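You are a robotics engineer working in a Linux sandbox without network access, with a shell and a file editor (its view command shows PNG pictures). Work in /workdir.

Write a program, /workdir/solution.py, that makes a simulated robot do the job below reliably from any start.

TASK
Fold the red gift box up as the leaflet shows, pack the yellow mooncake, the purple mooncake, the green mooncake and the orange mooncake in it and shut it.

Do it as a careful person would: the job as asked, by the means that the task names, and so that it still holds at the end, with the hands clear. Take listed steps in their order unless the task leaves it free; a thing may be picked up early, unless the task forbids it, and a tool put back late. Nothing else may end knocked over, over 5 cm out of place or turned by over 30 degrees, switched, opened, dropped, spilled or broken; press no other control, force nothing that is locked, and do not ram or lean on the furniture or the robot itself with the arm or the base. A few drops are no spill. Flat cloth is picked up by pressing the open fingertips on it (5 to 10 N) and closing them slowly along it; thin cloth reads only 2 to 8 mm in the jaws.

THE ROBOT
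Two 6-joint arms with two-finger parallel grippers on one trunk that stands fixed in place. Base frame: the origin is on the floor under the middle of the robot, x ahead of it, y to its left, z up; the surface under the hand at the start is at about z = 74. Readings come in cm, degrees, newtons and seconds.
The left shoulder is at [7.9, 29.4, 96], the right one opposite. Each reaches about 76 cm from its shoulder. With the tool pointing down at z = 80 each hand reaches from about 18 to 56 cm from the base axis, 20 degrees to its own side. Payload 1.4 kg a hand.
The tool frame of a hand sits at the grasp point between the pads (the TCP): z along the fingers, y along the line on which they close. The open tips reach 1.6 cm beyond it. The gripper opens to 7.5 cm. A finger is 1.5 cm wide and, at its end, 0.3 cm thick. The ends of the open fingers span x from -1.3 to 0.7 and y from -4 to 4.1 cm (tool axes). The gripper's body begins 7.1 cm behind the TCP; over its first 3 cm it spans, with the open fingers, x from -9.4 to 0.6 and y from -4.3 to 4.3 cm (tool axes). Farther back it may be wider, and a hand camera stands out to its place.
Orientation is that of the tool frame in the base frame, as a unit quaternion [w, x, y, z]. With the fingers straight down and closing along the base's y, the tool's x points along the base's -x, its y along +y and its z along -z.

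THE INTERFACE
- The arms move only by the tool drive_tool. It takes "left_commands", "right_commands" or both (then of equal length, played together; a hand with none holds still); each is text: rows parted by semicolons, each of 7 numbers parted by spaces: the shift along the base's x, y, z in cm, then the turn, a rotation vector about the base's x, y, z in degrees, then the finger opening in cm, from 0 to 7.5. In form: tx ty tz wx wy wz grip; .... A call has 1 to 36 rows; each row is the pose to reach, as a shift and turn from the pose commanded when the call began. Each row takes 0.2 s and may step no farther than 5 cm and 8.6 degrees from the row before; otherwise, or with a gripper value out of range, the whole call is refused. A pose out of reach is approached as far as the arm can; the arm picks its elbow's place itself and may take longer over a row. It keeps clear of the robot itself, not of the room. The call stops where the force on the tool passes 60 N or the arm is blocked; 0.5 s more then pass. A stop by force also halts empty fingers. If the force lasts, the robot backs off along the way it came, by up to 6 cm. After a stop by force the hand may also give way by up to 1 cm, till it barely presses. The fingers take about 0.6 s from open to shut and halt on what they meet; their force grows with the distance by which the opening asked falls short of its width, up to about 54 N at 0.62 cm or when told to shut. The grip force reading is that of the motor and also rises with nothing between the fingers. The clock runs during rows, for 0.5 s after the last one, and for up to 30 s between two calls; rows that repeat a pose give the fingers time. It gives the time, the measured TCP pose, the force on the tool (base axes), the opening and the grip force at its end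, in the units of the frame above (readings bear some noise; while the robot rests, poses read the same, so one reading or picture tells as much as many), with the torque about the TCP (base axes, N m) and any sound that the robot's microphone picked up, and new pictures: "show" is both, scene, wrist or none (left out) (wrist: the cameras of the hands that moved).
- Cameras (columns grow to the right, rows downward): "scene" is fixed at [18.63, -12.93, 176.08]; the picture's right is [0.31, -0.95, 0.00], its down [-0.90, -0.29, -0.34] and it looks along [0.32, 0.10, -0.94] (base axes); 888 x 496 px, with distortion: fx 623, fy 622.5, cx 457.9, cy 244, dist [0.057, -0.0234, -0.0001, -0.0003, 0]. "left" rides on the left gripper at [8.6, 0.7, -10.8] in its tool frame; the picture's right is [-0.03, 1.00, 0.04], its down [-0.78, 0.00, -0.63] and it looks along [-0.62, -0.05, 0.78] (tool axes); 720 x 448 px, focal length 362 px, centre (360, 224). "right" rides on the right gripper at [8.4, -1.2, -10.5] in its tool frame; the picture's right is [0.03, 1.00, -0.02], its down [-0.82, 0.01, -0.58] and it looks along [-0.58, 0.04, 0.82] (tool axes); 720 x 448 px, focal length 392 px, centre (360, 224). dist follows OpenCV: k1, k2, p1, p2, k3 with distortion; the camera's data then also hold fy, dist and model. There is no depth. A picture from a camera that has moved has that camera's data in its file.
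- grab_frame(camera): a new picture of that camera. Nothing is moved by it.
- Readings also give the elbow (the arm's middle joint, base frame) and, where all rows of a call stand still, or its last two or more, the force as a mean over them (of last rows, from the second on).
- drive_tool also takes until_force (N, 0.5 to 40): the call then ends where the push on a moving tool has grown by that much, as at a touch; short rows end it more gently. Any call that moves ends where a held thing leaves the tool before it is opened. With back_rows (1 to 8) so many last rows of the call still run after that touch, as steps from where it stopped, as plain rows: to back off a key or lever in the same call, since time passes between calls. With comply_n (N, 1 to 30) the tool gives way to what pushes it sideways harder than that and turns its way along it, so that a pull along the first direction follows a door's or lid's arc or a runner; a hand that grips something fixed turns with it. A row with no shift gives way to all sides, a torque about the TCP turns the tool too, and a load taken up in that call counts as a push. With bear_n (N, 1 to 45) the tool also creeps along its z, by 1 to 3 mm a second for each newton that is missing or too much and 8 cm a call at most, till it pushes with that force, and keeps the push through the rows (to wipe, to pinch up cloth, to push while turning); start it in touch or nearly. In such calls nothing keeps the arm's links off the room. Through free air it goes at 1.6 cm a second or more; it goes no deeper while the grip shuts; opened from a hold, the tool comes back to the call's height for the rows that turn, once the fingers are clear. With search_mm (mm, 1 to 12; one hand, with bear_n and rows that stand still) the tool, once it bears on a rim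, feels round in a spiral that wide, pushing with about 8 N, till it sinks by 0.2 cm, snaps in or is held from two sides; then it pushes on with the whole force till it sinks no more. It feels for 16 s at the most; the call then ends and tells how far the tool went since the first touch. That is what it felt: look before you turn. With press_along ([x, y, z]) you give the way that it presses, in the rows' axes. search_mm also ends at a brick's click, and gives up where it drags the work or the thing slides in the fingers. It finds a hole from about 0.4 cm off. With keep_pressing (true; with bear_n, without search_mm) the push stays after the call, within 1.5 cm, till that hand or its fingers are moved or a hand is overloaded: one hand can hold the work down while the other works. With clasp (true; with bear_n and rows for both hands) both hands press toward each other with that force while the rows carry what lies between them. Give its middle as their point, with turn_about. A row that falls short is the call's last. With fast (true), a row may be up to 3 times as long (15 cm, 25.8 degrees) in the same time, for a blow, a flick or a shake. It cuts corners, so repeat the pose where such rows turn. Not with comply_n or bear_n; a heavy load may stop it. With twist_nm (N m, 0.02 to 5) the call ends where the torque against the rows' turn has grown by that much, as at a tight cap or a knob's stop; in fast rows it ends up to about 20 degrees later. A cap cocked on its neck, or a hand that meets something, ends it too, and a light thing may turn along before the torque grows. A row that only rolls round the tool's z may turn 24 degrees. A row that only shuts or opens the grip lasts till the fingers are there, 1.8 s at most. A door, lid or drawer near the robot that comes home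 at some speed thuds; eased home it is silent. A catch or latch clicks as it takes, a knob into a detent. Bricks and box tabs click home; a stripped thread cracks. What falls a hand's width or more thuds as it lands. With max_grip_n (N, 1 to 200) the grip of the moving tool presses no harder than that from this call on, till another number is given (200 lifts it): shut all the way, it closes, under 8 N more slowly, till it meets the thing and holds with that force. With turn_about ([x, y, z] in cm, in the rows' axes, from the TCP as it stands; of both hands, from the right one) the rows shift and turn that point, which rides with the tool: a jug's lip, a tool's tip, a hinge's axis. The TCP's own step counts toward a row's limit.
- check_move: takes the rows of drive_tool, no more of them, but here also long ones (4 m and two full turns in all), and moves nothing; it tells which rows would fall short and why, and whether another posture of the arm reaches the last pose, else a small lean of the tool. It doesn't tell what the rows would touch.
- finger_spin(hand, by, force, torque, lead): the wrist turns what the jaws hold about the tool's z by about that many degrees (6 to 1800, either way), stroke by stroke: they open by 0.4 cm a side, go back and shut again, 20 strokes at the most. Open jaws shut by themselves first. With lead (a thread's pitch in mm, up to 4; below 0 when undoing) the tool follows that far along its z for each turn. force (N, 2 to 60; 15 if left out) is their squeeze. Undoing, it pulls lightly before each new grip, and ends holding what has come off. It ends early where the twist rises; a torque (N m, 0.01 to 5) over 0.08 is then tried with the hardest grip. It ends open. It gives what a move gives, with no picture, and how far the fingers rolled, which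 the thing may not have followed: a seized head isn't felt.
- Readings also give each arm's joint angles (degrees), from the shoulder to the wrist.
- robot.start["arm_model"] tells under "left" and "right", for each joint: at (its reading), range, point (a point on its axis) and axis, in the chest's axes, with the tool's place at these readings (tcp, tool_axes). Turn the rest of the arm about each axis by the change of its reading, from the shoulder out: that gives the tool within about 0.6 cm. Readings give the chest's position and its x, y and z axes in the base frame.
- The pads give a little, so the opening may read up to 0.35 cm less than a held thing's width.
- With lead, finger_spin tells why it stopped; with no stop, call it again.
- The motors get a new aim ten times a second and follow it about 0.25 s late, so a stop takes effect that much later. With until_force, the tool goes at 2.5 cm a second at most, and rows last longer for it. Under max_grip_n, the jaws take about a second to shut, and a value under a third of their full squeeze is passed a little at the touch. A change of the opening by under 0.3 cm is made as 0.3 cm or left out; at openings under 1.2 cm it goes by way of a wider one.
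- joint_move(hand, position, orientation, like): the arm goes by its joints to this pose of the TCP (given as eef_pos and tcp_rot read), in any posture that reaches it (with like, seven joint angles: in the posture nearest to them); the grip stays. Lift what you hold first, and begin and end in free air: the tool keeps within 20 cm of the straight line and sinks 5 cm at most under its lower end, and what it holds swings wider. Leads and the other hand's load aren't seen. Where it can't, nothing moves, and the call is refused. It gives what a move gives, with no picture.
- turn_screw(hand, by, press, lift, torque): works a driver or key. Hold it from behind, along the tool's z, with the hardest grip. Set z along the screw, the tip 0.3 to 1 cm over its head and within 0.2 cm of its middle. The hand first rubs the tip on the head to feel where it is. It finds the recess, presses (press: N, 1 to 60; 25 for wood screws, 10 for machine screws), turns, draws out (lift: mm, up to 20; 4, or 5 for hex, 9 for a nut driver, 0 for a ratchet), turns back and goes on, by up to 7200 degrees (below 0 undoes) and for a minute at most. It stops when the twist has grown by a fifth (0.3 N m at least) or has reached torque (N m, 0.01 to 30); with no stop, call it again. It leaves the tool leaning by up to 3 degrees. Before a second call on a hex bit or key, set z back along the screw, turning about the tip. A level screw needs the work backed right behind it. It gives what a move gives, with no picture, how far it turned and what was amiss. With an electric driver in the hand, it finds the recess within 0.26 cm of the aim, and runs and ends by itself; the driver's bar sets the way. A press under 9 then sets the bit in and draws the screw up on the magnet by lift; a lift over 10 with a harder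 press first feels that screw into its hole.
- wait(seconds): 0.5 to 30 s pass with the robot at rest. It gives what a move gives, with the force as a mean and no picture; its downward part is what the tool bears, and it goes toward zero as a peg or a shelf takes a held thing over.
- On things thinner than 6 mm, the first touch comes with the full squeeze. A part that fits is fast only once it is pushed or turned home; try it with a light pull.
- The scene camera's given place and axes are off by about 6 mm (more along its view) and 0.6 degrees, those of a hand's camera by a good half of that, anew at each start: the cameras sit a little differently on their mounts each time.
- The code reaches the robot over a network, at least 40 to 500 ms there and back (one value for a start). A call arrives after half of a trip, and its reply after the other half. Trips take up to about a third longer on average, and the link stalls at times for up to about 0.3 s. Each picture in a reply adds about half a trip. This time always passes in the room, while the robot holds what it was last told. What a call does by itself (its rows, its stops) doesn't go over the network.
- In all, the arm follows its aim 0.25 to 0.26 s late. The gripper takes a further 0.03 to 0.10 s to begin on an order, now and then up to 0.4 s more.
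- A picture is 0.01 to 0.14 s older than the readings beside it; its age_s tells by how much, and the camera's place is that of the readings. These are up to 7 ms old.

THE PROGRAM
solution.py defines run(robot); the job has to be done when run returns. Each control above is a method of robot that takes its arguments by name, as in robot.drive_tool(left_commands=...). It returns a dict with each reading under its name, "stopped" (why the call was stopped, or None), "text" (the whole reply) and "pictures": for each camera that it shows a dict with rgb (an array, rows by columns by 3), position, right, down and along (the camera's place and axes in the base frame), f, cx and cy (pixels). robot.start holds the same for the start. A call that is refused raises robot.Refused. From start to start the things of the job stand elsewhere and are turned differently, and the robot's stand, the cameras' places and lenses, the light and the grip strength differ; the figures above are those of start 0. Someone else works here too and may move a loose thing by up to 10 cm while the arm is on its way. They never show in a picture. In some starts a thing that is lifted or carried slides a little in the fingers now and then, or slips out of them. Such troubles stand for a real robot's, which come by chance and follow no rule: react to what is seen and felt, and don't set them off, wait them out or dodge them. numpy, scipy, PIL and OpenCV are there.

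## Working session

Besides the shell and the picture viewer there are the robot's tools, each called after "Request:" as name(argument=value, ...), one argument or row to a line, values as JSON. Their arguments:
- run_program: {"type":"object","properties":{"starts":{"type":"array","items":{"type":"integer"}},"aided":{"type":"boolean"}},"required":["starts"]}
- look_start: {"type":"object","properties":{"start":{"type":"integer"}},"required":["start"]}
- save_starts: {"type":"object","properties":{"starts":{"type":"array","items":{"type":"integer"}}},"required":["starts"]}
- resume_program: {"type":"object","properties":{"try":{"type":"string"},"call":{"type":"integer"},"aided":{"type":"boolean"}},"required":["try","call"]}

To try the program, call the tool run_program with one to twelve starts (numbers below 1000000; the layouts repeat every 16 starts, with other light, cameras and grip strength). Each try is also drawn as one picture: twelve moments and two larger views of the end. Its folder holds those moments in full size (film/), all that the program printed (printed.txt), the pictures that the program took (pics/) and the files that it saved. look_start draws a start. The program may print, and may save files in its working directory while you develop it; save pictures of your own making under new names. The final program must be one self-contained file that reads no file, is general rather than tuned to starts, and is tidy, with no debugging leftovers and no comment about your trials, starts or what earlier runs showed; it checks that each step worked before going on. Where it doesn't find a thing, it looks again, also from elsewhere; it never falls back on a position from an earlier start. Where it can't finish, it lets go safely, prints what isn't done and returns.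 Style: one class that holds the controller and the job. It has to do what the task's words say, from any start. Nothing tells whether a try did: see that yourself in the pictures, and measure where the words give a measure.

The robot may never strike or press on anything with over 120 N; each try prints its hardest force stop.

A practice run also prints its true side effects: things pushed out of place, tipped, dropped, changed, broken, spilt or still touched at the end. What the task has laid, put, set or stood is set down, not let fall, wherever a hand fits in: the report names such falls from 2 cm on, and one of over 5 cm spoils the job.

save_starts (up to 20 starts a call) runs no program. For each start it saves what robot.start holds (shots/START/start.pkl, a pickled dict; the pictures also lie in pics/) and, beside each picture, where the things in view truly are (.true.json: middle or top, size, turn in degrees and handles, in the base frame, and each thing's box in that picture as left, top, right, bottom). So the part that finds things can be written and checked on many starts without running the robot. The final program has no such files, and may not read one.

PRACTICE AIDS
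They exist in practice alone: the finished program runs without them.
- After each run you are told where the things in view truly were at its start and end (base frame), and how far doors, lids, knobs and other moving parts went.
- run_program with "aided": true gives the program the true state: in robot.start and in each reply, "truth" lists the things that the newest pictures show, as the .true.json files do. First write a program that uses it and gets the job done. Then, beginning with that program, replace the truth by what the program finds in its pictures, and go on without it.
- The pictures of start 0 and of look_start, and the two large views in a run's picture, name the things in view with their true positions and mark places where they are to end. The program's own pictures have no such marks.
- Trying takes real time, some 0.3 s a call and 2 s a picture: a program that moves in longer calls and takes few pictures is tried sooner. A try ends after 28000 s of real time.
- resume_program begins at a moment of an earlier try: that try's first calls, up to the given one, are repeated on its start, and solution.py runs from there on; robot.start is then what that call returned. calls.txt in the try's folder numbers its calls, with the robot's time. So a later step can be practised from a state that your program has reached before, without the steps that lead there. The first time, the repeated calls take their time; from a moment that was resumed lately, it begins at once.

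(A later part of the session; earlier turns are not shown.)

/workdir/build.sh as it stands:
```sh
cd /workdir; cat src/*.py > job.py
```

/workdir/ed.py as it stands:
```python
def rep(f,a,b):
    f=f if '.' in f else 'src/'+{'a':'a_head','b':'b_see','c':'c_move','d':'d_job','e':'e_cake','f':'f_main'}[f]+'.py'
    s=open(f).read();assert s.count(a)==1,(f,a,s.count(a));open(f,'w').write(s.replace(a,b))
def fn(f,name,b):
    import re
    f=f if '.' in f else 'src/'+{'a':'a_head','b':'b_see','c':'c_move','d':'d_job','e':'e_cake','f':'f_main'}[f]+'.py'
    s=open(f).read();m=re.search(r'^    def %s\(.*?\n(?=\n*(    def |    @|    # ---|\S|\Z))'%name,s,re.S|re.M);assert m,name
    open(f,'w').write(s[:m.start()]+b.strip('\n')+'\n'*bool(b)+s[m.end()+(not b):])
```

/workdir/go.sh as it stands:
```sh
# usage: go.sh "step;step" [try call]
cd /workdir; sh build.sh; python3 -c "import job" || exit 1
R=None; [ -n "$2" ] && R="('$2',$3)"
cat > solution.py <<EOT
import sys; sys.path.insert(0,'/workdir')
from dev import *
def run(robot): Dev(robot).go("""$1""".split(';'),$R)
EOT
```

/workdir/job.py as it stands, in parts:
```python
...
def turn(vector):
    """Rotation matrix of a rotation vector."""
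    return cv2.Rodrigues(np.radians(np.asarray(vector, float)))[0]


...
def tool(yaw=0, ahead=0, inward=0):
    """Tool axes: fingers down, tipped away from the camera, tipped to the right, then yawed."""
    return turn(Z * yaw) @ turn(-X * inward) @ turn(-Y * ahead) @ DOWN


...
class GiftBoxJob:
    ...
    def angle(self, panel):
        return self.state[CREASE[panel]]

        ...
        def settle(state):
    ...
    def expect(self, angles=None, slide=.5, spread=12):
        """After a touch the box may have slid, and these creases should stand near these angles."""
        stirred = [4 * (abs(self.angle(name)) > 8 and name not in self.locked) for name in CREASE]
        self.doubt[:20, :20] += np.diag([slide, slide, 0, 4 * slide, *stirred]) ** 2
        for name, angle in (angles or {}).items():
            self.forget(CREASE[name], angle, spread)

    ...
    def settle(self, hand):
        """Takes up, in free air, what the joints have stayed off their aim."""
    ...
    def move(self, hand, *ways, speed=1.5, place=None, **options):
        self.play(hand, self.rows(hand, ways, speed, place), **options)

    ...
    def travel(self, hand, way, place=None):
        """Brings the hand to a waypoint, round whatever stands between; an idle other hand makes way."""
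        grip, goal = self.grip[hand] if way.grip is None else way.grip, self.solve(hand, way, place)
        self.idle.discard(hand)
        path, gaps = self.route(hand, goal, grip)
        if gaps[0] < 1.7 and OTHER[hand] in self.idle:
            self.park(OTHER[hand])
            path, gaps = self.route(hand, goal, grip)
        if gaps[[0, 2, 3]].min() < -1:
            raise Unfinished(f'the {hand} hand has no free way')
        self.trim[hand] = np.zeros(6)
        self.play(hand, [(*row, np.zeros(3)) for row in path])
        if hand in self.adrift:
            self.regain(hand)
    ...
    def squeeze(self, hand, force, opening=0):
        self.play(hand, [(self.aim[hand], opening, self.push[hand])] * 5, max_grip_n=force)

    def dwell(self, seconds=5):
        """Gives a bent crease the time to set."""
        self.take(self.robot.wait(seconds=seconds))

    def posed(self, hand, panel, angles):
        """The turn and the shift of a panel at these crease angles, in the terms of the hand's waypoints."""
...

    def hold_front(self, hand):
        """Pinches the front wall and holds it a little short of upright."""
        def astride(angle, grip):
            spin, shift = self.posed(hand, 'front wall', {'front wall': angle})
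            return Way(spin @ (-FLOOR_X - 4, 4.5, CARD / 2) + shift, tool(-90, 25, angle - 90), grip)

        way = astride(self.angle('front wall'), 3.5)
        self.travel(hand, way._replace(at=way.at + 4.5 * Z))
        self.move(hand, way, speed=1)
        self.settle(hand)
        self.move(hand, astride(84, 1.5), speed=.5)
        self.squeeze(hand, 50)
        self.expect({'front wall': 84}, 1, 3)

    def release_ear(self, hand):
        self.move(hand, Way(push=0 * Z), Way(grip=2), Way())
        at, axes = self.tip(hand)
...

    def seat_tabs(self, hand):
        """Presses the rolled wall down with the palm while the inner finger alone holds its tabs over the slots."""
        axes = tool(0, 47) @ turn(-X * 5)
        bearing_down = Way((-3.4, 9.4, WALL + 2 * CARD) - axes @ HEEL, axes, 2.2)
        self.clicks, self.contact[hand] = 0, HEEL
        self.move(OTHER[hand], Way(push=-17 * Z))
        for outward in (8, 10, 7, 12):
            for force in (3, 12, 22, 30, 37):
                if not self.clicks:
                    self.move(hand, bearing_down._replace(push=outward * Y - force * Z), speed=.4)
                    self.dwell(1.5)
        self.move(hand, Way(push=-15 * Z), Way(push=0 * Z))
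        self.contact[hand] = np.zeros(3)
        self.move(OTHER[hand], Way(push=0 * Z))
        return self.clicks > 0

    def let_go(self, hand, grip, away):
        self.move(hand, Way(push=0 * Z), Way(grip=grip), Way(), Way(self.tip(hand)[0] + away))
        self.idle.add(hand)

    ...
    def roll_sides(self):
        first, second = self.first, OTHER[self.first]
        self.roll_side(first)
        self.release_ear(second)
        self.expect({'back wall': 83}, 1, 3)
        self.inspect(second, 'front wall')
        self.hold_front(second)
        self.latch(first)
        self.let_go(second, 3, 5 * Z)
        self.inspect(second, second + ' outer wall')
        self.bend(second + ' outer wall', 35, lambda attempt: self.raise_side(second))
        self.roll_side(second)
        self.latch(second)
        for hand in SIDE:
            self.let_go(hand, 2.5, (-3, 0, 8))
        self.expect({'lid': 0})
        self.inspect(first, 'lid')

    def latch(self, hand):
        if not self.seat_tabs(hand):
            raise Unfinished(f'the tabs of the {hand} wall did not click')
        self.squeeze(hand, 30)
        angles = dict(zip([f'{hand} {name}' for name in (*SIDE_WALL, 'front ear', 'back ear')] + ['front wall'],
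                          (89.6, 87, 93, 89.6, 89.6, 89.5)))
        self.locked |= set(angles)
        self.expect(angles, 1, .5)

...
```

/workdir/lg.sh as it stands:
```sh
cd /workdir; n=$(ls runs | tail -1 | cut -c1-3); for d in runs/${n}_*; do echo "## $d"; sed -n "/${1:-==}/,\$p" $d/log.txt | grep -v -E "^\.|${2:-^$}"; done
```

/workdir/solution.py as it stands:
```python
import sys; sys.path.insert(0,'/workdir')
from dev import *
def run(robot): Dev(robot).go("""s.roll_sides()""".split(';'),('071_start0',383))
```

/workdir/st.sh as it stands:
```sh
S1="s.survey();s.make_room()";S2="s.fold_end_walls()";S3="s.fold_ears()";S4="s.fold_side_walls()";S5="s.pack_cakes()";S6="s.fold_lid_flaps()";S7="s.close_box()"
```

Request:
resume_program(
  try="071_start0",
  call=383,
  aided=true,
)

```text
start 0: the program ran to its end; ended at 809 s after 80 calls; force stops 0; side effects: moon box left side is still touched; moon box left inner is still touched; moon box left roll is still touched; picture: runs/086_start0/film.png
truly, at the start (base frame, cm): red gift box middle [41.1, 4.8, 74.2], turned -88.0 degrees; yellow mooncake middle [48.2, 31.4, 75.2], turned -49.0 degrees; red gift box inside top [41.5, 4.8, 74.3], turned -88.0 degrees; purple mooncake middle [59.1, -26.0, 75.2], turned -62.0 degrees; green mooncake middle [50.6, 41.9, 75.2], turned 158.0 degrees; orange mooncake middle [30.7, -20.9, 75.2], turned 83.0 degrees; red gift box right front ear middle [32.0, -7.8, 74.2], turned to -0.0 degrees (shut 90.0, open 0.0); red gift box front wall middle [31.6, 4.5, 74.2], turned to 0.0 degrees (shut 90.0, open 0.0); red gift box left front ear middle [31.3, 16.9, 74.2], turned to -0.0 degrees (shut 90.0, open 0.0); red gift box left wall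 top middle [40.6, 21.3, 74.2], turned to 0.0 degrees (shut 90.0, open 0.0); red gift box left outer wall middle [40.7, 17.8, 74.2], turned to 0.0 degrees (shut 90.0, open 0.0); red gift box left inner wall middle [40.5, 24.7, 74.2], turned to 0.0 degrees (shut 90.0, open 0.0); red gift box right outer wall middle [41.5, -8.2, 74.2], turned to 0.0 degrees (shut 90.0, open 0.0); red gift box right wall top middle [41.6, -11.7, 74.2], turned to 0.0 degrees (shut 90.0, open 0.0); red gift box right inner wall middle [41.7, -15.1, 74.2], turned to 0.0 degrees (shut 90.0, open 0.0); red gift box left back ear middle [50.1, 17.4, 74.2], turned to 0.0 degrees (shut 90.0, open 0.0)
truly, at the end (base frame, cm): red gift box middle [45.7, 2.9, 74.2], turned -97.0 degrees; yellow mooncake middle [40.6, 49.4, 75.2], turned -60.0 degrees; red gift box inside top [46.1, 2.8, 74.4], turned -97.0 degrees; purple mooncake middle [45.5, -42.8, 75.2], turned -109.0 degrees; green mooncake middle [50.6, 41.9, 75.2], turned 158.0 degrees; orange mooncake middle [55.0, -33.6, 75.2], turned -5.0 degrees; red gift box left back ear middle [50.5, 11.8, 77.4], turned to 90.0 degrees (shut 90.0, open 0.0); red gift box left inner wall middle [46.8, 12.0, 77.4], turned to 88.9 degrees (shut 90.0, open 0.0); red gift box left outer wall middle [46.9, 12.6, 77.4], turned to 90.4 degrees (shut 90.0, open 0.0); red gift box left wall top middle [46.8, 12.2, 80.5], turned to 91.6 degrees (shut 90.0, open 0.0); red gift box left front ear middle [43.2, 12.7, 77.3], turned to 90.0 degrees (shut 90.0, open 0.0); red gift box back wall middle [52.2, 2.1, 77.4], turned to 87.1 degrees (shut 90.0, open 0.0); red gift box left lid wing middle [53.8, 13.0, 86.9], turned to 6.8 degrees (shut 90.0, open 0.0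); red gift box right lid wing middle [51.3, -9.0, 86.9], turned to 0.4 degrees (shut 90.0, open 0.0); red gift box right inner wall middle [43.2, -16.7, 75.3], turned to 22.1 degrees (shut 90.0, open 0.0); red gift box front wall middle [39.2, 3.7, 77.3], turned to 87.5 degrees (shut 90.0, open 0.0)
truly, parts that move: red gift box right front ear turns from 90 (shut) to 0 (open) degrees: -0 at the start, -0 to 86.9 on the way, 58.2 at the end; red gift box front wall turns from 90 (shut) to 0 (open) degrees: 0 at the start, 0 to 92.1 on the way, 87.5 at the end; red gift box left front ear turns from 90 (shut) to 0 (open) degrees: -0 at the start, -0 to 90.1 on the way, 90 at the end; red gift box left wall top turns from 90 (shut) to 0 (open) degrees: 0 at the start, 0 to 92 on the way, 91.6 at the end; red gift box left outer wall turns from 90 (shut) to 0 (open) degrees: 0 at the start, 0 to 90.6 on the way, 90.4 at the end; red gift box left inner wall turns from 90 (shut) to 0 (open) degrees: 0 at the start, 0 to 140.3 on the way, 88.9 at the end; red gift box right outer wall turns from 90 (shut) to 0 (open) degrees: 0 at the start, 0 to 0.1 on the way, 0.1 at the end; red gift box right wall top turns from 90 (shut) to 0 (open) degrees: 0 at the start, -1.5 to 0.7 on the way, -1.5 at the end
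```

```bash
cd /workdir && sh lg.sh "== s.roll" | grep -E " W |!!|EXC| seat_|box|hold_f|OBS" | cut -c1-150 | head -40
```

```text
 402 OBS rs 0.83 -0.3,-0.3,-0.2,0.4 fw=92 bw=88 lfe=88? lbe=87?(90) llw=23?(1) low=90 lwt=57? liw=122? rfe=87 rbe=87 riw=21 0.8s
 404 hold_fron r -6.3,4.6,4.1 e -0.1,0.1,-0.1 w3.5   
 406 hold_fron r -6.6,4.7,4.0 e 0.2,0.2,-0.1 w1.5   
 407 squeeze r -6.4,4.4,4.3 e 0.4,-0.1,0.1 w0.4   box(45.9 2.3 74.3 -12 t1) llw=2
 408 seat_tabs r -6.7,4.7,4.0 e 0.1,0.2,-0.2 w0.4   
 409 seat_tabs l 3.5,10.6,1.8 e 0.1,0.4,0.4 w2.2   box(44.8 3.3 74.2 -11 t0) rfe=42 bw=83 fw=85 llw=7
  W 1.3,7.9,-3.0 w2.16 90.4 57.0 Y8.921 z0.276 89.9 0 
 411 seat_tabs l 3.4,10.6,1.6 e 0.0,0.5,0.2 w2.2   liw=120
  W 1.3,7.9,-12.0 w2.13 90.2 61.4 Y9.062 z0.231 89.8 0 
 413 seat_tabs l 2.8,10.9,0.9 e -0.5,0.7,-0.5 w2.1   liw=113 lwt=66
  W 1.3,7.9,-22.0 w2.13 89.8 73.3 Y9.096 z0.102 89.5 0 
   !! {'heard': 'click, click'}
 415 seat_tabs l 2.6,10.9,0.5 e -0.7,0.7,-1.0 w2.1   liw=99 lwt=81
  W 1.3,7.9,-30.0 w2.11 89.5 89.6 Y9.144 z-0.089 89.5 0 2
 417 seat_tabs l 3.6,10.4,1.7 e 0.3,0.2,0.2 w2.2   rfe=39 bw=87 liw=88 lwt=92
 418 seat_tabs r -7.9,6.7,2.0 e -1.1,2.2,-2.2 w0.2   
 419 squeeze l 3.8,9.6,1.7 e 0.5,-0.6,0.3 w1.0   box(45.2 2.9 74.3 -10 t0) rfe=31
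 423 OBS rs 0.83 -0.0,-0.7,-0.2,0.3 fw=89(86) bw=86 lfe=90 lbe=90 llw=7 low=90 lwt=87(92) liw=93(89) rfe=87? rbe=84 riw=22 0.3s
 424 travel r -1.4,22.1,4.2 e -0.4,0.1,-0.4 w4.0   box(45.5 2.9 74.2 -8 t0)
 435 OBS rls 0.83 0.1,-0.6,-0.3,0.2 fw=89 bw=86 lfe=90 lbe=90 llw=7 low=90 lwt=87(92) liw=93(89) rfe=87? rbe=85 rwt=3? riw=9? 0.7s
 449 OBS rls 0.83 0.1,-0.6,-0.3,-0.4 fw=89 bw=86 lfe=90 lbe=90 llw=7 low=90 lwt=87(92) liw=93(89) rfe=86? rbe=85 riw=12?(22) 0.7s
 463 OBS rls 0.79 -0.1,-0.7,-0.3,0.1 fw=89 bw=86 lfe=90 lbe=90 llw=7 low=90 lwt=87(92) liw=93(89) rfe=86? rbe=85 riw=17?(22) 0.7s
EXC Unfinished('could not fold the right outer wall') [('roll_sides', 1602), ('bend', 1534), ('until', 77), ('until', 1531)]
```

```bash
cd /workdir && sed -n '/def take/,/def find_leaflet/p' src/b_see.py
```

```text
    def take(self, reading):
        self.reading = reading
        self.clicks += (reading.get('heard') or '').count('click')

    def read_tcp(self, hand):
        w, x, y, z = self.reading[hand + '_tcp_rot']
        return np.array(self.reading[hand + '_eef_pos']), Rotation.from_quat([x, y, z, w]).as_matrix()

    def motors(self, hand):
        q, k = self.reading[hand + '_joint angles'], SIDE[hand]
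        return np.array([-k * q[0], q[1], q[3] - 90, q[4] - 90, k * (q[5] - 90), k * q[6]])

    def width(self, hand):
        return self.reading[hand + '_width']

    def angle(self, panel):
        return self.state[CREASE[panel]]

    def body(self, hand, motors=None, grip=None):
        """The arm as spheres, the fingers first."""
        motors = self.motors(hand) if motors is None else motors
        finger = FINGER + (0, (self.width(hand) if grip is None or hand in self.carried else grip) / 2, 0, 0)
        load = [(x, y, -.6 * x - .5, 1.3) for x in (-1.8, 1.8) for y in (-1.9, 1.9) if hand in self.carried]
        gripper = np.vstack([finger, finger * (1, -1, 1, 1), PALM * (1, SIDE[hand], 1, 1), *load])
        parts = zip((gripper, WRIST, LOWER_LINK, UPPER_LINK), true_links(self.state, hand, motors)[::-1])
        return np.vstack([np.c_[part[:, :3] @ axes.T + at, part[:, 3]] for part, (at, axes) in parts])

    # ------------------------------------------------------------------------ seeing

    def camera_pose(self, state, view):
        picture = view.picture
        at = np.array(picture['position'], float)
        axes = np.array([picture['right'], picture['down'], picture['along']], float).T
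        if view.camera in SIDE:
            read, read_axes = links(view.camera, view.motors)[3]
            tip, tip_axes = true_links(state, view.camera, view.motors)[3]
            fix = tip_axes @ read_axes.T
            at, axes = tip + fix @ (at - read), fix @ axes
        error = state[MOUNT[view.camera]] + state[JITTER[view.camera]]
        return at + axes @ error[:3], axes @ turn(error[3:])

    def view(self, camera, picture=None):
        """A picture with its map of red card (+1, else -1) and of where no arm is in the way."""
        picture = picture or self.robot.grab_frame(camera=camera)['pictures'][camera]
        red = redness(picture['rgb'])
        if camera not in self.red_level and (red > .33).mean() > (.005 if camera == 'scene' else .04):
            self.red_level[camera] = np.median(red[red > .33])
        red = np.clip((red - self.red_level.get(camera, .43) + .1) / .06, -1, 1).astype(np.float32)
        view = View(camera, picture, self.motors(camera) if camera in SIDE else None, red, np.ones_like(red))
        pose = self.camera_pose(self.state, view)
        arms = np.vstack([self.body(hand) for hand in SIDE if hand != camera])
        for spheres, share in ((self.cake_spheres(), .01), (arms, 0)):
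            depths = (spheres[:, :3] - pose[0]) @ pose[1][:, 2]
            for pixel, depth, radius in zip(project(picture, pose, spheres[:, :3]), depths, spheres[:, 3]):
                if depth > radius + 1:
                    cv2.circle(view.free, pixel.astype(int).tolist(), int(picture['f'] * (radius + .8) / depth), share, -1)
        if camera in SIDE:
            tip, axes = true_links(self.state, camera, view.motors)[3]
            finger = np.array([[.8, -.2, .3], [.8, .6, .3], [-1, -.2, .3], [-9, -.2, -5.6], [.8, -.2, -9],
                               [.8, 2.9, -6], [.8, 2.9, -9], [-9, 2.9, -6]]) + Y * self.width(camera) / 2
            palm = np.array([[x, y, z] for x in (-9, .8) for y in (-4.8, 4.8) for z in (-6.7, -14)])
            for part in (finger, finger * (1, -1, 1), palm):
                hull = cv2.convexHull(project(picture, pose, part @ axes.T + tip).astype(np.int32))
                cv2.fillConvexPoly(view.free, hull, 0)
        return view

    def cake_spheres(self):
        spots = [(*(cake[:3] + turn(Z * cake[3]) @ (x, y, 1.2)), 1.3) for cake in self.cakes.values()
                 for x in (-1.9, 0, 1.9) for y in (-1.9, 0, 1.9)]
        return np.array(spots).reshape(-1, 4)

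    def outline(self, view, pose, frames):
        """Rim points at which the camera should see red card end: panel, place, pixel, outward normal."""
        turns, shifts = frames
        eye = np.einsum('pji,pj->pi', turns, pose[0] - shifts)
        panel = RIM[:, 0].astype(int)
        facing = np.sign(eye[panel, 2:] - CARD / 2)
        points = np.einsum('pij,pj->pi', turns[panel], np.c_[RIM[:, 1:3], (1 + facing) * CARD / 2]) + shifts[panel]
        outward = np.einsum('pij,pj->pi', turns[panel, :, :2], RIM[:, 3:5])
        through = -facing * turns[panel, :, 2]
        pixel, along, within, behind = project(view.picture, pose, np.array(
            [points, points + .1 * np.cross(outward, through), points - outward, points + CARD * through]))
        normal = (along - pixel)[:, ::-1] * (1, -1)
        normal /= np.linalg.norm(normal, axis=1, keepdims=True) + 1e-9
        face = ((pixel - within) * normal).sum(1)
        normal *= np.sign(face)[:, None]
        cut_shows = (RIM[:, 5] > 0) & (((behind - pixel) * normal).sum(1) > 2.2)
        depth = (points - pose[0]) @ pose[1][:, 2]
        keep = np.flatnonzero((np.abs(face) > 2) & (depth > 3) & (sample(view.free, pixel[None])[0] > .99))
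        rays = points[keep] - pose[0]
        beside = rays + (normal[keep] @ pose[1][:, :2].T) * (.25 + depth[keep, None] * 2 / view.picture['f'])

        def first_hit(rays):
            local = rays @ turns
            reach = (CARD / 2 - eye[:, 2:]) / (local[..., 2] + 1e-9)
            spots = eye[:, None, :2] + local[..., :2] * reach[..., None]
            hit = (BOUNDS[..., :2] @ spots.transpose(0, 2, 1) < BOUNDS[..., 2:] + .05).all(1) & (reach > 0)
            hit &= np.arange(len(NAMES))[:, None] != panel[keep]
            return np.where(hit, reach, np.inf).min(0)

        keep = keep[(first_hit(rays) > 1) & (cut_shows[keep] | np.isinf(first_hit(beside)))]
        return panel[keep], points[keep], pixel[keep], normal[keep]

    @staticmethod
    def find_edges(view, pixel, normal, reach):
        """How far along each normal the nearest end of red card lies, and whether there is one."""
        steps = np.arange(-reach - 3, reach + 4)
        lines = pixel[:, None] + normal[:, None] * steps[:, None]
        red = sample(view.red, lines)
        ends = ((red[:, 3:-3] > 0) & (red[:, 4:-2] <= 0) & (red[:, 1:-5] + red[:, 2:-4] > 1)
                & (sample(view.free, lines)[:, 5:-1] > .99))
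        best = np.where(ends, np.abs(steps[3:-3]), 999).argmin(1)
        rows = np.arange(len(best))
        inner, outer = red[rows, best + 3], red[rows, best + 4]
        return steps[best + 3] + inner / np.maximum(inner - outer, 1e-3), ends[rows, best]

    def camera_slopes(self, view):
        """Shift and turn of the camera per unit of each estimated quantity."""
        at, axes = self.camera_pose(self.state, view)
        slopes = np.zeros((6, len(self.state)))
        for i in np.r_[MOUNT[view.camera], JITTER[view.camera], ARM.get(view.camera, slice(0))]:
            moved = self.state.copy()
            moved[i] += .1
            new_at, new_axes = self.camera_pose(moved, view)
            spin = np.linalg.solve(axes.T, new_axes.T).T
            slopes[:, i] = np.r_[new_at - at, (spin - spin.T)[[2, 0, 1], [1, 2, 0]] / 2] * 10
        return slopes

    def fit(self, views, slopes, state, reaches):
        """Moves the estimate until the box's outline lies on the edges in the views."""
        prior = np.linalg.inv(self.doubt)
        before = np.where(np.diag(self.doubt) > LOOSE ** 2, state, self.state)
        state, known = state.copy(), prior
        for reach in reaches:
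            turns, shifts = frames = panel_frames(state)
            hinges = np.array([turns[i] @ PANELS[name].axis for i, name in enumerate(NAMES)])[1:]
            pivots = np.array([turns[i] @ PANELS[name].pivot + shifts[i] for i, name in enumerate(NAMES)])[1:]
            rows, misses = [np.zeros((0, len(state)))], [np.zeros(0)]
            for view, slope in zip(views, slopes):
                at, axes = pose = self.camera_pose(state, view)
                panel, points, pixel, normal = self.outline(view, pose, frames)
                if not len(panel):
                    continue
                miss, found = self.find_edges(view, pixel, normal, reach)
                seen = (points - at) @ axes
                pull = (np.c_[normal, -(normal * seen[:, :2]).sum(1) / seen[:, 2]] @ axes.T
                        * view.picture['f'] / seen[:, 2:])
                row = -np.c_[pull, np.cross(points - at, pull)] @ slope
                row[:, :3] = pull
                row[:, 3] = np.radians(np.cross(points - state[:3], pull)[:, 2])
                row[:, 4:20] = HANGS_ON[panel] * np.radians(np.cross(points, pull) @ hinges.T
                                                           + pull @ np.cross(pivots, hinges).T)
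                rows.append(row[found])
                misses.append(miss[found])
            rows, misses, step = np.vstack(rows), np.concatenate(misses), np.zeros(len(state))
            for scale in (reach, reach / 2, reach / 3, reach / 3):
                weighted = rows.T / (1 + ((misses - rows @ step) / scale) ** 2) ** 2 / (reach / 2.5) ** 2
                known = prior + weighted @ rows
                step = np.linalg.solve(known, weighted @ misses + prior @ (before - state))
            state += step
        return state, known

    def agreement(self, views, state):
        """How well the views bear the estimate out: a score, and the share of the outline that is found."""
        turns, shifts = frames = panel_frames(state)
        score = found = expected = 0
        for view in views:
            pose = self.camera_pose(state, view)
            _, _, pixel, normal = self.outline(view, pose, frames)
            if len(pixel):
                miss, there = self.find_edges(view, pixel, normal, 6)
                found += (there * np.exp(-(miss / 3) ** 2)).sum()
                expected += len(pixel)
            drawn = np.zeros(view.red[::4, ::4].shape, np.uint8)
            for panel, spin, shift in zip(PANELS.values(), turns, shifts):
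                corners = project(view.picture, pose, panel.outline @ spin[:, :2].T + spin[:, 2] * CARD / 2 + shift)
                cv2.fillConvexPoly(drawn, (corners * 4).astype(np.int32), 1, shift=4)
            wrong = (drawn > 0) != (view.red[::4, ::4] > 0)
            cell = 4 * np.linalg.norm(pose[0] - state[:3]) / view.picture['f']
            score -= (wrong * view.free[::4, ::4]).sum() * cell ** 2
        return score + 1.5 * found - .5 * expected, found / max(expected, 30)

    def observe(self, *cameras, views=()):
        """Looks through the cameras and updates the estimate; tells the share of the outline that fits."""
        views = list(views) + [self.view(camera) for camera in cameras]
        for view in views:
            self.forget(JITTER[view.camera], 0, JITTER_SPREAD)
            if view.camera in SIDE:
                self.doubt[ARM[view.camera], ARM[view.camera]] += np.eye(15) * .03 ** 2
        slopes = [self.camera_slopes(view) for view in views]
        spread = np.sqrt(np.diag(self.doubt))

        def rate(state):
            score, share = self.agreement(views, state)
            return score - np.minimum(((state - self.state)[:20] / spread[:20]) ** 2 * 3, 25).sum(), share

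        def settle(state):
            state = self.fit(views, slopes, state, (40, 28, 18, 12, 8))[0]
            for i in 4 + np.flatnonzero(spread[4:20] > LOOSE):
                trials = np.tile(state, (40, 1))
                trials[1:, i] = np.linspace(-60 * ('ear' in NAMES[i - 3]), 130, 39)
                state = max(trials, key=rate)
            state, known = self.fit(views, slopes, state, (12, 8, 5, 4, 4))
            return (*rate(state), state, known)

        best = settle(self.state)
        for stray in np.vstack([np.eye(4)[[0, 1, 3]] * size for size in (1.5, -1.5, 3.5, -3.5)]):
            if best[1] > .72:
                break
            guess = self.state.copy()
            guess[:4] += stray * np.maximum(spread[:4], (1, 1, 0, 4))
            best = max(best, settle(guess), key=lambda result: result[0])
        if best[1] > .4:
            self.state, self.doubt = best[2], np.linalg.inv(best[3])
        return best[1]

    def forget(self, part, value, spread):
        part = np.r_[part]
        self.state[part] = value
        self.doubt[part, :] = self.doubt[:, part] = 0
        self.doubt[part, part] = np.square(spread)

    def expect(self, angles=None, slide=.5, spread=12):
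        """After a touch the box may have slid, and these creases should stand near these angles."""
        stirred = [4 * (abs(self.angle(name)) > 8 and name not in self.locked) for name in CREASE]
        self.doubt[:20, :20] += np.diag([slide, slide, 0, 4 * slide, *stirred]) ** 2
        for name, angle in (angles or {}).items():
            self.forget(CREASE[name], angle, spread)

    def find_blank(self, views):
        """A first guess of where the flat blank lies, from the views laid out on the table top."""
        ground = np.stack(np.meshgrid(np.arange(-30., 120), np.arange(-90., 90), 74.3, indexing='ij'), -1)[:, :, 0]
        plan = 0
        for view in views:
            pose = self.camera_pose(self.state, view)
            ahead = (ground - pose[0]) @ pose[1][:, 2] > 3
            plan = plan + sample((view.red + .4) * view.free, project(view.picture, pose, ground)) * ahead
        matches = []
        for heading in range(-180, 180, 3):
            shape = np.zeros((75, 75), np.float32)
            for panel in PANELS.values():
                corners = panel.outline @ turn(Z * heading)[:2, :2].T + 37
                cv2.fillConvexPoly(shape, (corners[:, ::-1] * 16).astype(np.int32), 1, shift=4)
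            shape = 1.5 * shape - .5 * cv2.dilate(shape, np.ones((7, 7)))
            _, score, _, (column, row) = cv2.minMaxLoc(cv2.matchTemplate(plan, shape, cv2.TM_CCORR))
            matches.append((score, *ground[row + 37, column + 37] - CARD * Z, heading))
        self.forget(slice(4), max(matches)[1:], FIRST_SPREAD[:4])

    def find_fingertips(self, views):
        """Corrects the mount of a hand's camera by where it sees the open fingertips."""
        hand, picture = views[-1].camera, views[-1].picture
        bright = cv2.GaussianBlur(np.max([v.picture['rgb'][..., 0] for v in views], 0).astype(np.float32), (0, 0), .8)
        corners = np.array([[.45, k * (self.width(hand) / 2 + .19), -.05] for k in (1, -1)])

        def expected(state):
            tip, axes = true_links(state, hand, views[-1].motors)[3]
            return project(picture, self.camera_pose(state, views[-1]), corners @ axes.T + tip).ravel()

        self.forget(JITTER[hand], 0, JITTER_SPREAD)
        seen = []
        for left, top in expected(self.state).reshape(2, 2).astype(int) - 50:
            window = bright[top:top + 115, left:left + 100]
            dark, ground = np.percentile(window[-15:], 12), np.percentile(window[:25], 30)
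            _, labels = cv2.connectedComponents((window < (dark + ground) / 2).astype(np.uint8))
            rows, columns = np.nonzero(labels == 1 + np.bincount(labels[-1], minlength=2)[1:].argmax())
            if ground < 1.6 * dark or not len(rows) or rows[0] == 0 or (rows < rows[0] + 3).sum() > 30:
                return False
            seen += [left + columns[rows < rows[0] + 3].mean(), top + rows[0] - .5]
        slope = np.zeros((4, len(self.state)))
        for i in np.r_[MOUNT[hand]]:
            slope[:, i] = (expected(self.state + .1 * np.eye(len(self.state))[i]) - expected(self.state)) * 10
        miss = seen - expected(self.state)
        weight = np.linalg.inv(slope @ self.doubt @ slope.T + np.eye(4) * 1.5)
        if miss @ weight @ miss > 25:
            return False
        gain = self.doubt @ slope.T @ weight
        self.state = self.state + gain @ miss
        self.doubt = self.doubt - gain @ slope @ self.doubt
        return True

    def find_leaflet(self, views):
```

```bash
cd /workdir && python3 - <<'E'
from ed import *
fn('d','hold_front','''
    def hold_front(self, hand):
        """Pins the box at the foot of the front wall, which the jaws hold a little short of upright."""
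        def astride(angle, height, grip):
            spin, shift = self.posed(hand, 'front wall', {'front wall': angle})
            return Way(spin @ (-FLOOR_X - height, 4, CARD / 2) + shift, tool(-90, 20, angle - 90), grip)

        start = self.angle('front wall')
        self.travel(hand, astride(start, 8.5, 3.5))
        self.move(hand, astride(start, 5, 3.5), astride(84, 2, 3), speed=1)
        self.settle(hand)
        self.move(hand, astride(84, 1.2, 1.5), speed=.5)
        self.squeeze(hand, 30)
        self.move(hand, astride(84, .3, 0))
        self.expect({'front wall': 84}, 1, 3)
''')
fn('d','seat_tabs','''
    def seat_tabs(self, hand):
        """Presses the rolled wall down with the palm while the inner finger alone holds its tabs over the slots."""
        def bearing_down(force, outward=0):
            axes = tool(0, 47) @ turn(-X * 5 * (outward > 0))
            return Way((-3.4, 9.4, WALL + 2 * CARD) - axes @ HEEL, axes, 2.2, outward * Y - force * Z)

        self.clicks, self.contact[hand] = 0, HEEL
        self.move(OTHER[hand], Way(push=-20 * Z))
        for outward in (8, 10, 7, 12):
            for force in (6, 14, 22, 30, 37):
                if not self.clicks:
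                    self.move(hand, bearing_down(force, outward), speed=.4)
                    self.dwell(1.5)
        self.move(hand, bearing_down(15), bearing_down(0))
        self.move(OTHER[hand], Way(push=0 * Z))
        return self.clicks > 0
''')
rep('c',"        self.trim[hand] = np.zeros(6)\n","        self.trim[hand], self.contact[hand] = np.zeros(6), np.zeros(3)\n")
rep('f',"        self.squeeze(hand, 30)\n        angles","        angles")
rep('f',"""        self.let_go(second, 3, 5 * Z)
""","""        self.let_go(second, 3, 8 * Z)
        self.squeeze(first, 30)
        self.move(first, Way(push=-18 * Z))
""")
rep('f',"89.6, 89.6, 89.5)))","89.6, 89.6, 88)))")
rep('f',"self.expect(angles, 1, .5)","self.expect(angles, 1, 1)")
E
. ./st.sh; sh go.sh "s.roll_sides();$S5;$S6;$S7" 071_start0 383; cat src/e_cake.py
```

```text
    # ------------------------------------------------------------------------ the mooncakes

    def on_table(self, points):
        """Points in the frame of the leaflet, which stands square at the back of the table."""
        return (points - self.leaflet[:3]) @ turn(Z * self.leaflet[3])

    @staticmethod
    def nearer_hand(place):
        return 'left' if place[1] > 0 else 'right'

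    def sight(self, name, view, ruled_out):
        """The place in a view that looks most like this cake and is not known to be something else."""
        best = .3, None
        for square in self.squares(view, np.array([40, 0, self.state[2]]), 75, .35, [self.cake_size - .1], range(0, 90, 15)):
            back, side, _ = self.on_table(square.place[:3])
            score = square.score - abs(np.log(square.hue / CAKE_HUES[name]))
            if (self.table_front - 8 < back < 25 * (abs(side) > LEAFLET_HALF + 12) and abs(side) < 65
                    and .5 < square.hue / CAKE_HUES[name] < 1.55 and score > best[0] - .25 * (best[1] is None)
                    and all(np.linalg.norm(square.place[:2] - other[:2]) > 4 for other in [*self.cakes.values(), *ruled_out])):
                best = score, square.place
        return best[1]

    def measure(self, view, place):
        """Fits a square block to the edges near a place; gives nothing unless it is the block of a cake."""
        pose, chance = self.camera_pose(self.state, view), np.random.default_rng(0)
        image = np.log(view.picture['rgb'].astype(np.float32) + 15)
        unit = np.array([(x, y, z) for z in (1, 0) for x, y in ((.5, -.5), (.5, .5), (-.5, .5), (-.5, -.5))])
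        starts, ends = np.r_[0:8, 0:4], np.array([1, 2, 3, 0, 5, 6, 7, 4, 4, 5, 6, 7])

        def corners(blocks):
            x, y, heading, size, height = blocks.T[..., None]
            u, v = size * unit[:, 0], size * unit[:, 1]
            return np.stack([x + u * cos(heading) - v * sin(heading), y + u * sin(heading) + v * cos(heading),
                             place[2] + height * unit[:, 2]], -1)

        def rate(blocks, reach):
            points = corners(blocks)
            facing = ((points[:, :4] - points[:, [3, 0, 1, 2]]) * (pose[0] - points[:, :4])).sum(2) > 0
            pixels = project(view.picture, pose, points)
            along = pixels[:, ends] - pixels[:, starts]
            length = np.linalg.norm(along, axis=2) + 1e-6
            normal = (along[..., ::-1] * (reach, -reach) / length[..., None])[:, :, None]
            line = pixels[:, starts, None] + along[:, :, None] * np.linspace(.08, .92, 8)[:, None]
            smooth = cv2.GaussianBlur(image, (0, 0), reach / 2)
            one, other, free = (sample(plane, spots.reshape(len(blocks), -1, 2)).reshape(len(blocks), 12, 8, -1)
                                for plane, spots in ((smooth, line + normal), (smooth, line - normal), (view.free, line)))
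            step = ((one - other) * (free > 0)).mean(2)
            step = np.linalg.norm(2 * step - 1.3 * step.mean(2, keepdims=True), axis=2)
            weight = np.c_[facing | True, facing, (facing != np.roll(facing, 1, 1)) / 2]
            return (weight * step / (step + .25)).sum(1) / weight.sum(1)

        blocks = np.c_[place[:2] + chance.uniform(-2.5, 2.5, (9000, 2)), chance.uniform(0, 90, 9000),
                       np.tile((self.cake_size, CAKE_HEIGHT), (9000, 1))]
        for reach in (5, 4, 3, 2.5, 2, 1.6, 1.4, 1.2):
            scores = rate(blocks, reach)
            best = blocks[np.argsort(-scores)[:int(3 * reach ** 2)]]
            blocks = best[chance.integers(len(best), size=1500)] + chance.normal(size=(1500, 5)) * (1, 1, 15, .8, .4) * reach / 30
            blocks[:, 3:] = np.clip(blocks[:, 3:], (4.9, 2.1), (6.2, 2.8))
        x, y, heading, size, _ = best[0]
        top = corners(best[:1])[0, :4]
        colour = np.median(sample(view.picture['rgb'], project(view.picture, pose, (.78 * top + .22 * top.mean(0))[None])), 1)
        hue, saturation, _ = cv2.cvtColor(colour[None].astype(np.float32), cv2.COLOR_RGB2HSV)[0, 0]
        if scores.max() > .52 and 13 < hue < 342 and saturation > .15:
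            return Square(scores.max(), np.array([x, y, place[2], place[3] + wrap(heading - place[3], 90)]), size, hue)

    def look_at(self, place):
        """A view of a place on the table from above."""
        hand = self.nearer_hand(place)
        frame = np.r_[place[:3], bearing(*(place[:3] - shoulder(hand))[:2])]
        ways = [self.gazing(tool(yaw, ahead), 0 * Z, distance) for distance in (28, 36) for ahead in (20, 35, 5, 50)
                for yaw in (0, -40, 40)]
        self.travel(hand, self.roomiest(hand, ways, place=frame), frame)
        self.idle.add(hand)
        return self.view(hand)

    def locate(self, name):
        """Finds a cake from close by: where it lay last, else where a camera shows it, else by a search."""
        hint, ruled_out = self.cakes.pop(name, None), []
        search = [np.array([x, k * y, self.state[2]]) for x, y in ((48, 28), (28, 38), (60, 10), (50, 48), (15, 52)) for k in (1, -1)]
        for _ in range(30):
            hint = self.sight(name, self.view('scene'), ruled_out) if hint is None else hint
            if hint is None and not search:
                break
            view = self.look_at(search.pop(0) if hint is None else hint)
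            if hint is not None:
                cake = self.measure(view, hint)
                if cake:
                    self.cakes[name], self.cake_size = cake.place, cake.size
                    return
                ruled_out.append(hint)
            hint = self.sight(name, view, ruled_out)
        raise Unfinished(f'the {name} mooncake is not to be found')

    def grasps(self, aheads):
        """Waypoints with the jaws astride a cake, in the cake's frame."""
        return [Way(turn(Z * yaw) @ (min(.3, (25 - ahead) / 30), 0, .7), tool(yaw, ahead), 7.5)
                for ahead in aheads for yaw in (0, 90, -90, 180)]

    def pick(self, name, aheads):
        """Takes a cake gently and lifts it; tells the hand, and its pose in the frame of the cake."""
        for _ in range(5):
            self.locate(name)
            place = self.cakes.pop(name)
            hand = self.nearer_hand(place)
            way = self.roomiest(hand, self.grasps(aheads), 3.5, place)
            self.cakes[name] = place
            self.travel(hand, way._replace(at=way.at + 5.5 * Z), place)
            self.settle(hand)
            cake = self.measure(self.view(hand), place)
            self.idle.add(hand)
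            if not cake or np.linalg.norm(cake.place[:2] - place[:2]) > 1.5 or abs(cake.place[3] - place[3]) > 10:
                continue
            place = cake.place
            del self.cakes[name]
            self.move(hand, way._replace(at=way.at + 2.6 * Z), place=place, speed=1)
            self.settle(hand)
            self.move(hand, way, place=place, speed=.7)
            self.squeeze(hand, CAKE_GRIP)
            self.squeeze(hand, CAKE_GRIP)
            held = Way(*self.tip(hand, place=place))
            self.move(hand, Way(way.at + 4 * Z), place=place, speed=.7)
            if self.holds_cake(hand):
                quarter = turn(-Z * 90 * round(bearing(*held.axes[:2, 1]) / 90 - 1))
                self.idle.discard(hand)
                self.carried[hand] = name
                return hand, Way(quarter @ held.at, quarter @ held.axes)
            self.cakes[name] = place
            self.move(hand, Way(grip=7.5))
        raise Unfinished(f'the {name} mooncake cannot be picked up')

    def holds_cake(self, hand):
        return abs(self.width(hand) - self.cake_size) < .7

    def put(self, hand, held, place, height, short=0):
        """Sets the cake down, `short` of its place, and slides it home; tells whether it was held to the end."""
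        name = self.carried[hand]
        self.travel(hand, held._replace(at=held.at + (-short, 0, height)), place)
        self.settle(hand)
        kept = self.holds_cake(hand)
        if kept:
            self.move(hand, Way(held.at + (-short, 0, .5)), place=place, speed=.7)
            self.settle(hand)
            self.move(hand, Way(held.at + .3 * Z), Way(), Way(held.at - .1 * Z), Way(), place=place, speed=.3)
            self.move(hand, Way(grip=self.width(hand) + .9), Way(), Way(), place=place)
            self.move(hand, Way(held.at + (-short, 0, height + 1)), place=place, speed=1)
        del self.carried[hand]
        self.move(hand, Way(grip=7.5))
        self.cakes[name] = place
        self.idle.add(hand)
        return kept

    def ease(self, place, aheads):
        """How freely a cake at this place can be taken with the fingers at each of these slopes."""
        hand = self.nearer_hand(place)
        obstacles = self.obstacles(hand)
        return min(max(self.room(hand, way, obstacles, 3.5, place) for way in self.grasps([ahead])) for ahead in aheads)

    @staticmethod
    def clear_by(place, boxes):
        """How far a place lies outside the room that the hands need around the box at any of its places."""
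        x, y, _ = np.array([(place[:3] - box[:3]) @ turn(Z * box[3]) for box in boxes]).T
        return np.max([np.abs(y) - 36, -21 - x, x - 36], 0).min()

    def set_aside(self, name, boxes):
        """Moves a cake to where it is out of the way and easy to take up again."""
        for _ in range(4):
            start = self.cakes.pop(name)
            for hand in SIDE:
                self.park(hand)
            if self.clear_by(start, boxes) > -1.5 and self.ease(start, SLOPES) > 0:
                self.cakes[name] = start
                return
            spots = []
            for back, side in np.mgrid[self.table_front + 5:5:3, -54:55:3].reshape(2, -1).T:
                at = self.leaflet[:3] + turn(Z * self.leaflet[3]) @ (back, side, 0)
                hand = self.nearer_hand(at)
                out = (at - shoulder(hand))[:2]
                gap = min([np.linalg.norm(at - other[:3]) for other in self.cakes.values()])
                cost = (4 * max(0, -self.clear_by(at, boxes)) + 20 * max(0, 11 - gap) + abs(np.linalg.norm(out) - 42) / 4
                        + max(0, abs(side) - 48) + 100 * (hand != self.nearer_hand(start)))
                spots.append((cost, *at, bearing(*out)))
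            spot = max((np.array(spot[1:]) for spot in sorted(spots)[:12]), key=lambda spot: min(.5, self.ease(spot, SLOPES)))
            self.cakes[name] = start
            self.put(*self.pick(name, (25, 12, 40, 0, 52)), spot, 4)
            self.locate(name)

    def pack(self, name, end, side):
        """Lays a cake into a quarter of the box, as far back as it goes, so that the tuck finds room in front."""
        hand, held = self.pick(name, [SLOPES[end > 0]])
        size = self.width(hand) + .05
        self.expect()
        self.inspect(OTHER[hand], 'front wall')
        x = FLOOR_X - CARD / 2 - size * (1 - end / 2)
        place = np.r_[self.state[:3] + turn(Z * self.state[3]) @ (x, side * (size / 2 + .9), CARD), self.state[3]]
        return self.put(hand, held, place, WALL + 1.5, 1.2 if end > 0 else FLOOR_X - CARD / 2 - size)
```

Request:
resume_program(
  try="071_start0",
  call=383,
  aided=true,
)

```text
start 0: the program ran to its end; ended at 1259 s after 330 calls; force stops 0; side effects: none; picture: runs/087_start0/film.png
truly, at the start (base frame, cm): red gift box middle [41.1, 4.8, 74.2], turned -88.0 degrees; yellow mooncake middle [48.2, 31.4, 75.2], turned -49.0 degrees; red gift box inside top [41.5, 4.8, 74.3], turned -88.0 degrees; purple mooncake middle [59.1, -26.0, 75.2], turned -62.0 degrees; green mooncake middle [50.6, 41.9, 75.2], turned 158.0 degrees; orange mooncake middle [30.7, -20.9, 75.2], turned 83.0 degrees; red gift box right front ear middle [32.0, -7.8, 74.2], turned to -0.0 degrees (shut 90.0, open 0.0); red gift box front wall middle [31.6, 4.5, 74.2], turned to 0.0 degrees (shut 90.0, open 0.0); red gift box left front ear middle [31.3, 16.9, 74.2], turned to -0.0 degrees (shut 90.0, open 0.0); red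 gift box left wall top middle [40.6, 21.3, 74.2], turned to 0.0 degrees (shut 90.0, open 0.0); red gift box left outer wall middle [40.7, 17.8, 74.2], turned to 0.0 degrees (shut 90.0, open 0.0); red gift box left inner wall middle [40.5, 24.7, 74.2], turned to 0.0 degrees (shut 90.0, open 0.0); red gift box right outer wall middle [41.5, -8.2, 74.2], turned to 0.0 degrees (shut 90.0, open 0.0); red gift box right wall top middle [41.6, -11.7, 74.2], turned to 0.0 degrees (shut 90.0, open 0.0); red gift box right inner wall middle [41.7, -15.1, 74.2], turned to 0.0 degrees (shut 90.0, open 0.0); red gift box left back ear middle [50.1, 17.4, 74.2], turned to 0.0 degrees (shut 90.0, open 0.0)
truly, at the end (base frame, cm): red gift box middle [49.4, -2.0, 74.2], turned -104.0 degrees; yellow mooncake middle [48.1, 2.5, 75.5], turned -105.0 degrees; red gift box inside top [49.8, -2.1, 74.3], turned -104.0 degrees; purple mooncake middle [47.2, -3.3, 75.5], turned -105.0 degrees; green mooncake middle [53.2, 1.1, 75.5], turned 75.0 degrees; orange mooncake middle [52.2, -5.3, 75.5], turned -15.0 degrees; red gift box left wall top middle [51.7, 7.3, 80.6], turned to 75.8 degrees (shut 90.0, open 0.0); red gift box tuck flap middle [53.8, -3.1, 94.6], turned to 55.2 degrees (shut 90.0, open 0.0); red gift box front wall middle [43.2, -0.4, 77.3], turned to 89.6 degrees (shut 90.0, open 0.0); red gift box left inner wall middle [51.6, 6.9, 77.6], turned to 103.4 degrees (shut 90.0, open 0.0); red gift box left outer wall middle [51.8, 7.6, 77.4], turned to 89.7 degrees (shut 90.0, open 0.0); red gift box right lid wing middle [51.6, -11.0, 86.9], turned to 103.1 degrees (shut 90.0, open 0.0); red gift box left lid wing middle [55.6, 4.9, 86.9], turned to 103.0 degrees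 (shut 90.0, open 0.0); red gift box lid middle [55.8, -3.6, 86.7], turned to -1.3 degrees (shut 90.0, open 0.0); red gift box right wall top middle [47.1, -11.2, 80.6], turned to 77.4 degrees (shut 90.0, open 0.0); red gift box back wall middle [55.6, -3.5, 77.4], turned to 89.4 degrees (shut 90.0, open 0.0)
truly, parts that move: red gift box right front ear turns from 90 (shut) to 0 (open) degrees: -0 at the start, -0 to 90.1 on the way, 89.6 at the end; red gift box front wall turns from 90 (shut) to 0 (open) degrees: 0 at the start, 0 to 92.1 on the way, 89.6 at the end; red gift box left front ear turns from 90 (shut) to 0 (open) degrees: -0 at the start, -0 to 90.1 on the way, 89.6 at the end; red gift box left wall top turns from 90 (shut) to 0 (open) degrees: 0 at the start, 0 to 80.5 on the way, 75.8 at the end; red gift box left outer wall turns from 90 (shut) to 0 (open) degrees: 0 at the start, 0 to 90.6 on the way, 89.7 at the end; red gift box left inner wall turns from 90 (shut) to 0 (open) degrees: 0 at the start, 0 to 139.9 on the way, 103.4 at the end; red gift box right outer wall turns from 90 (shut) to 0 (open) degrees: 0 at the start, 0 to 90.5 on the way, 89.7 at the end; red gift box right wall top turns from 90 (shut) to 0 (open) degrees: 0 at the start, 0 to 80.5 on the way, 77.4 at the end
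```

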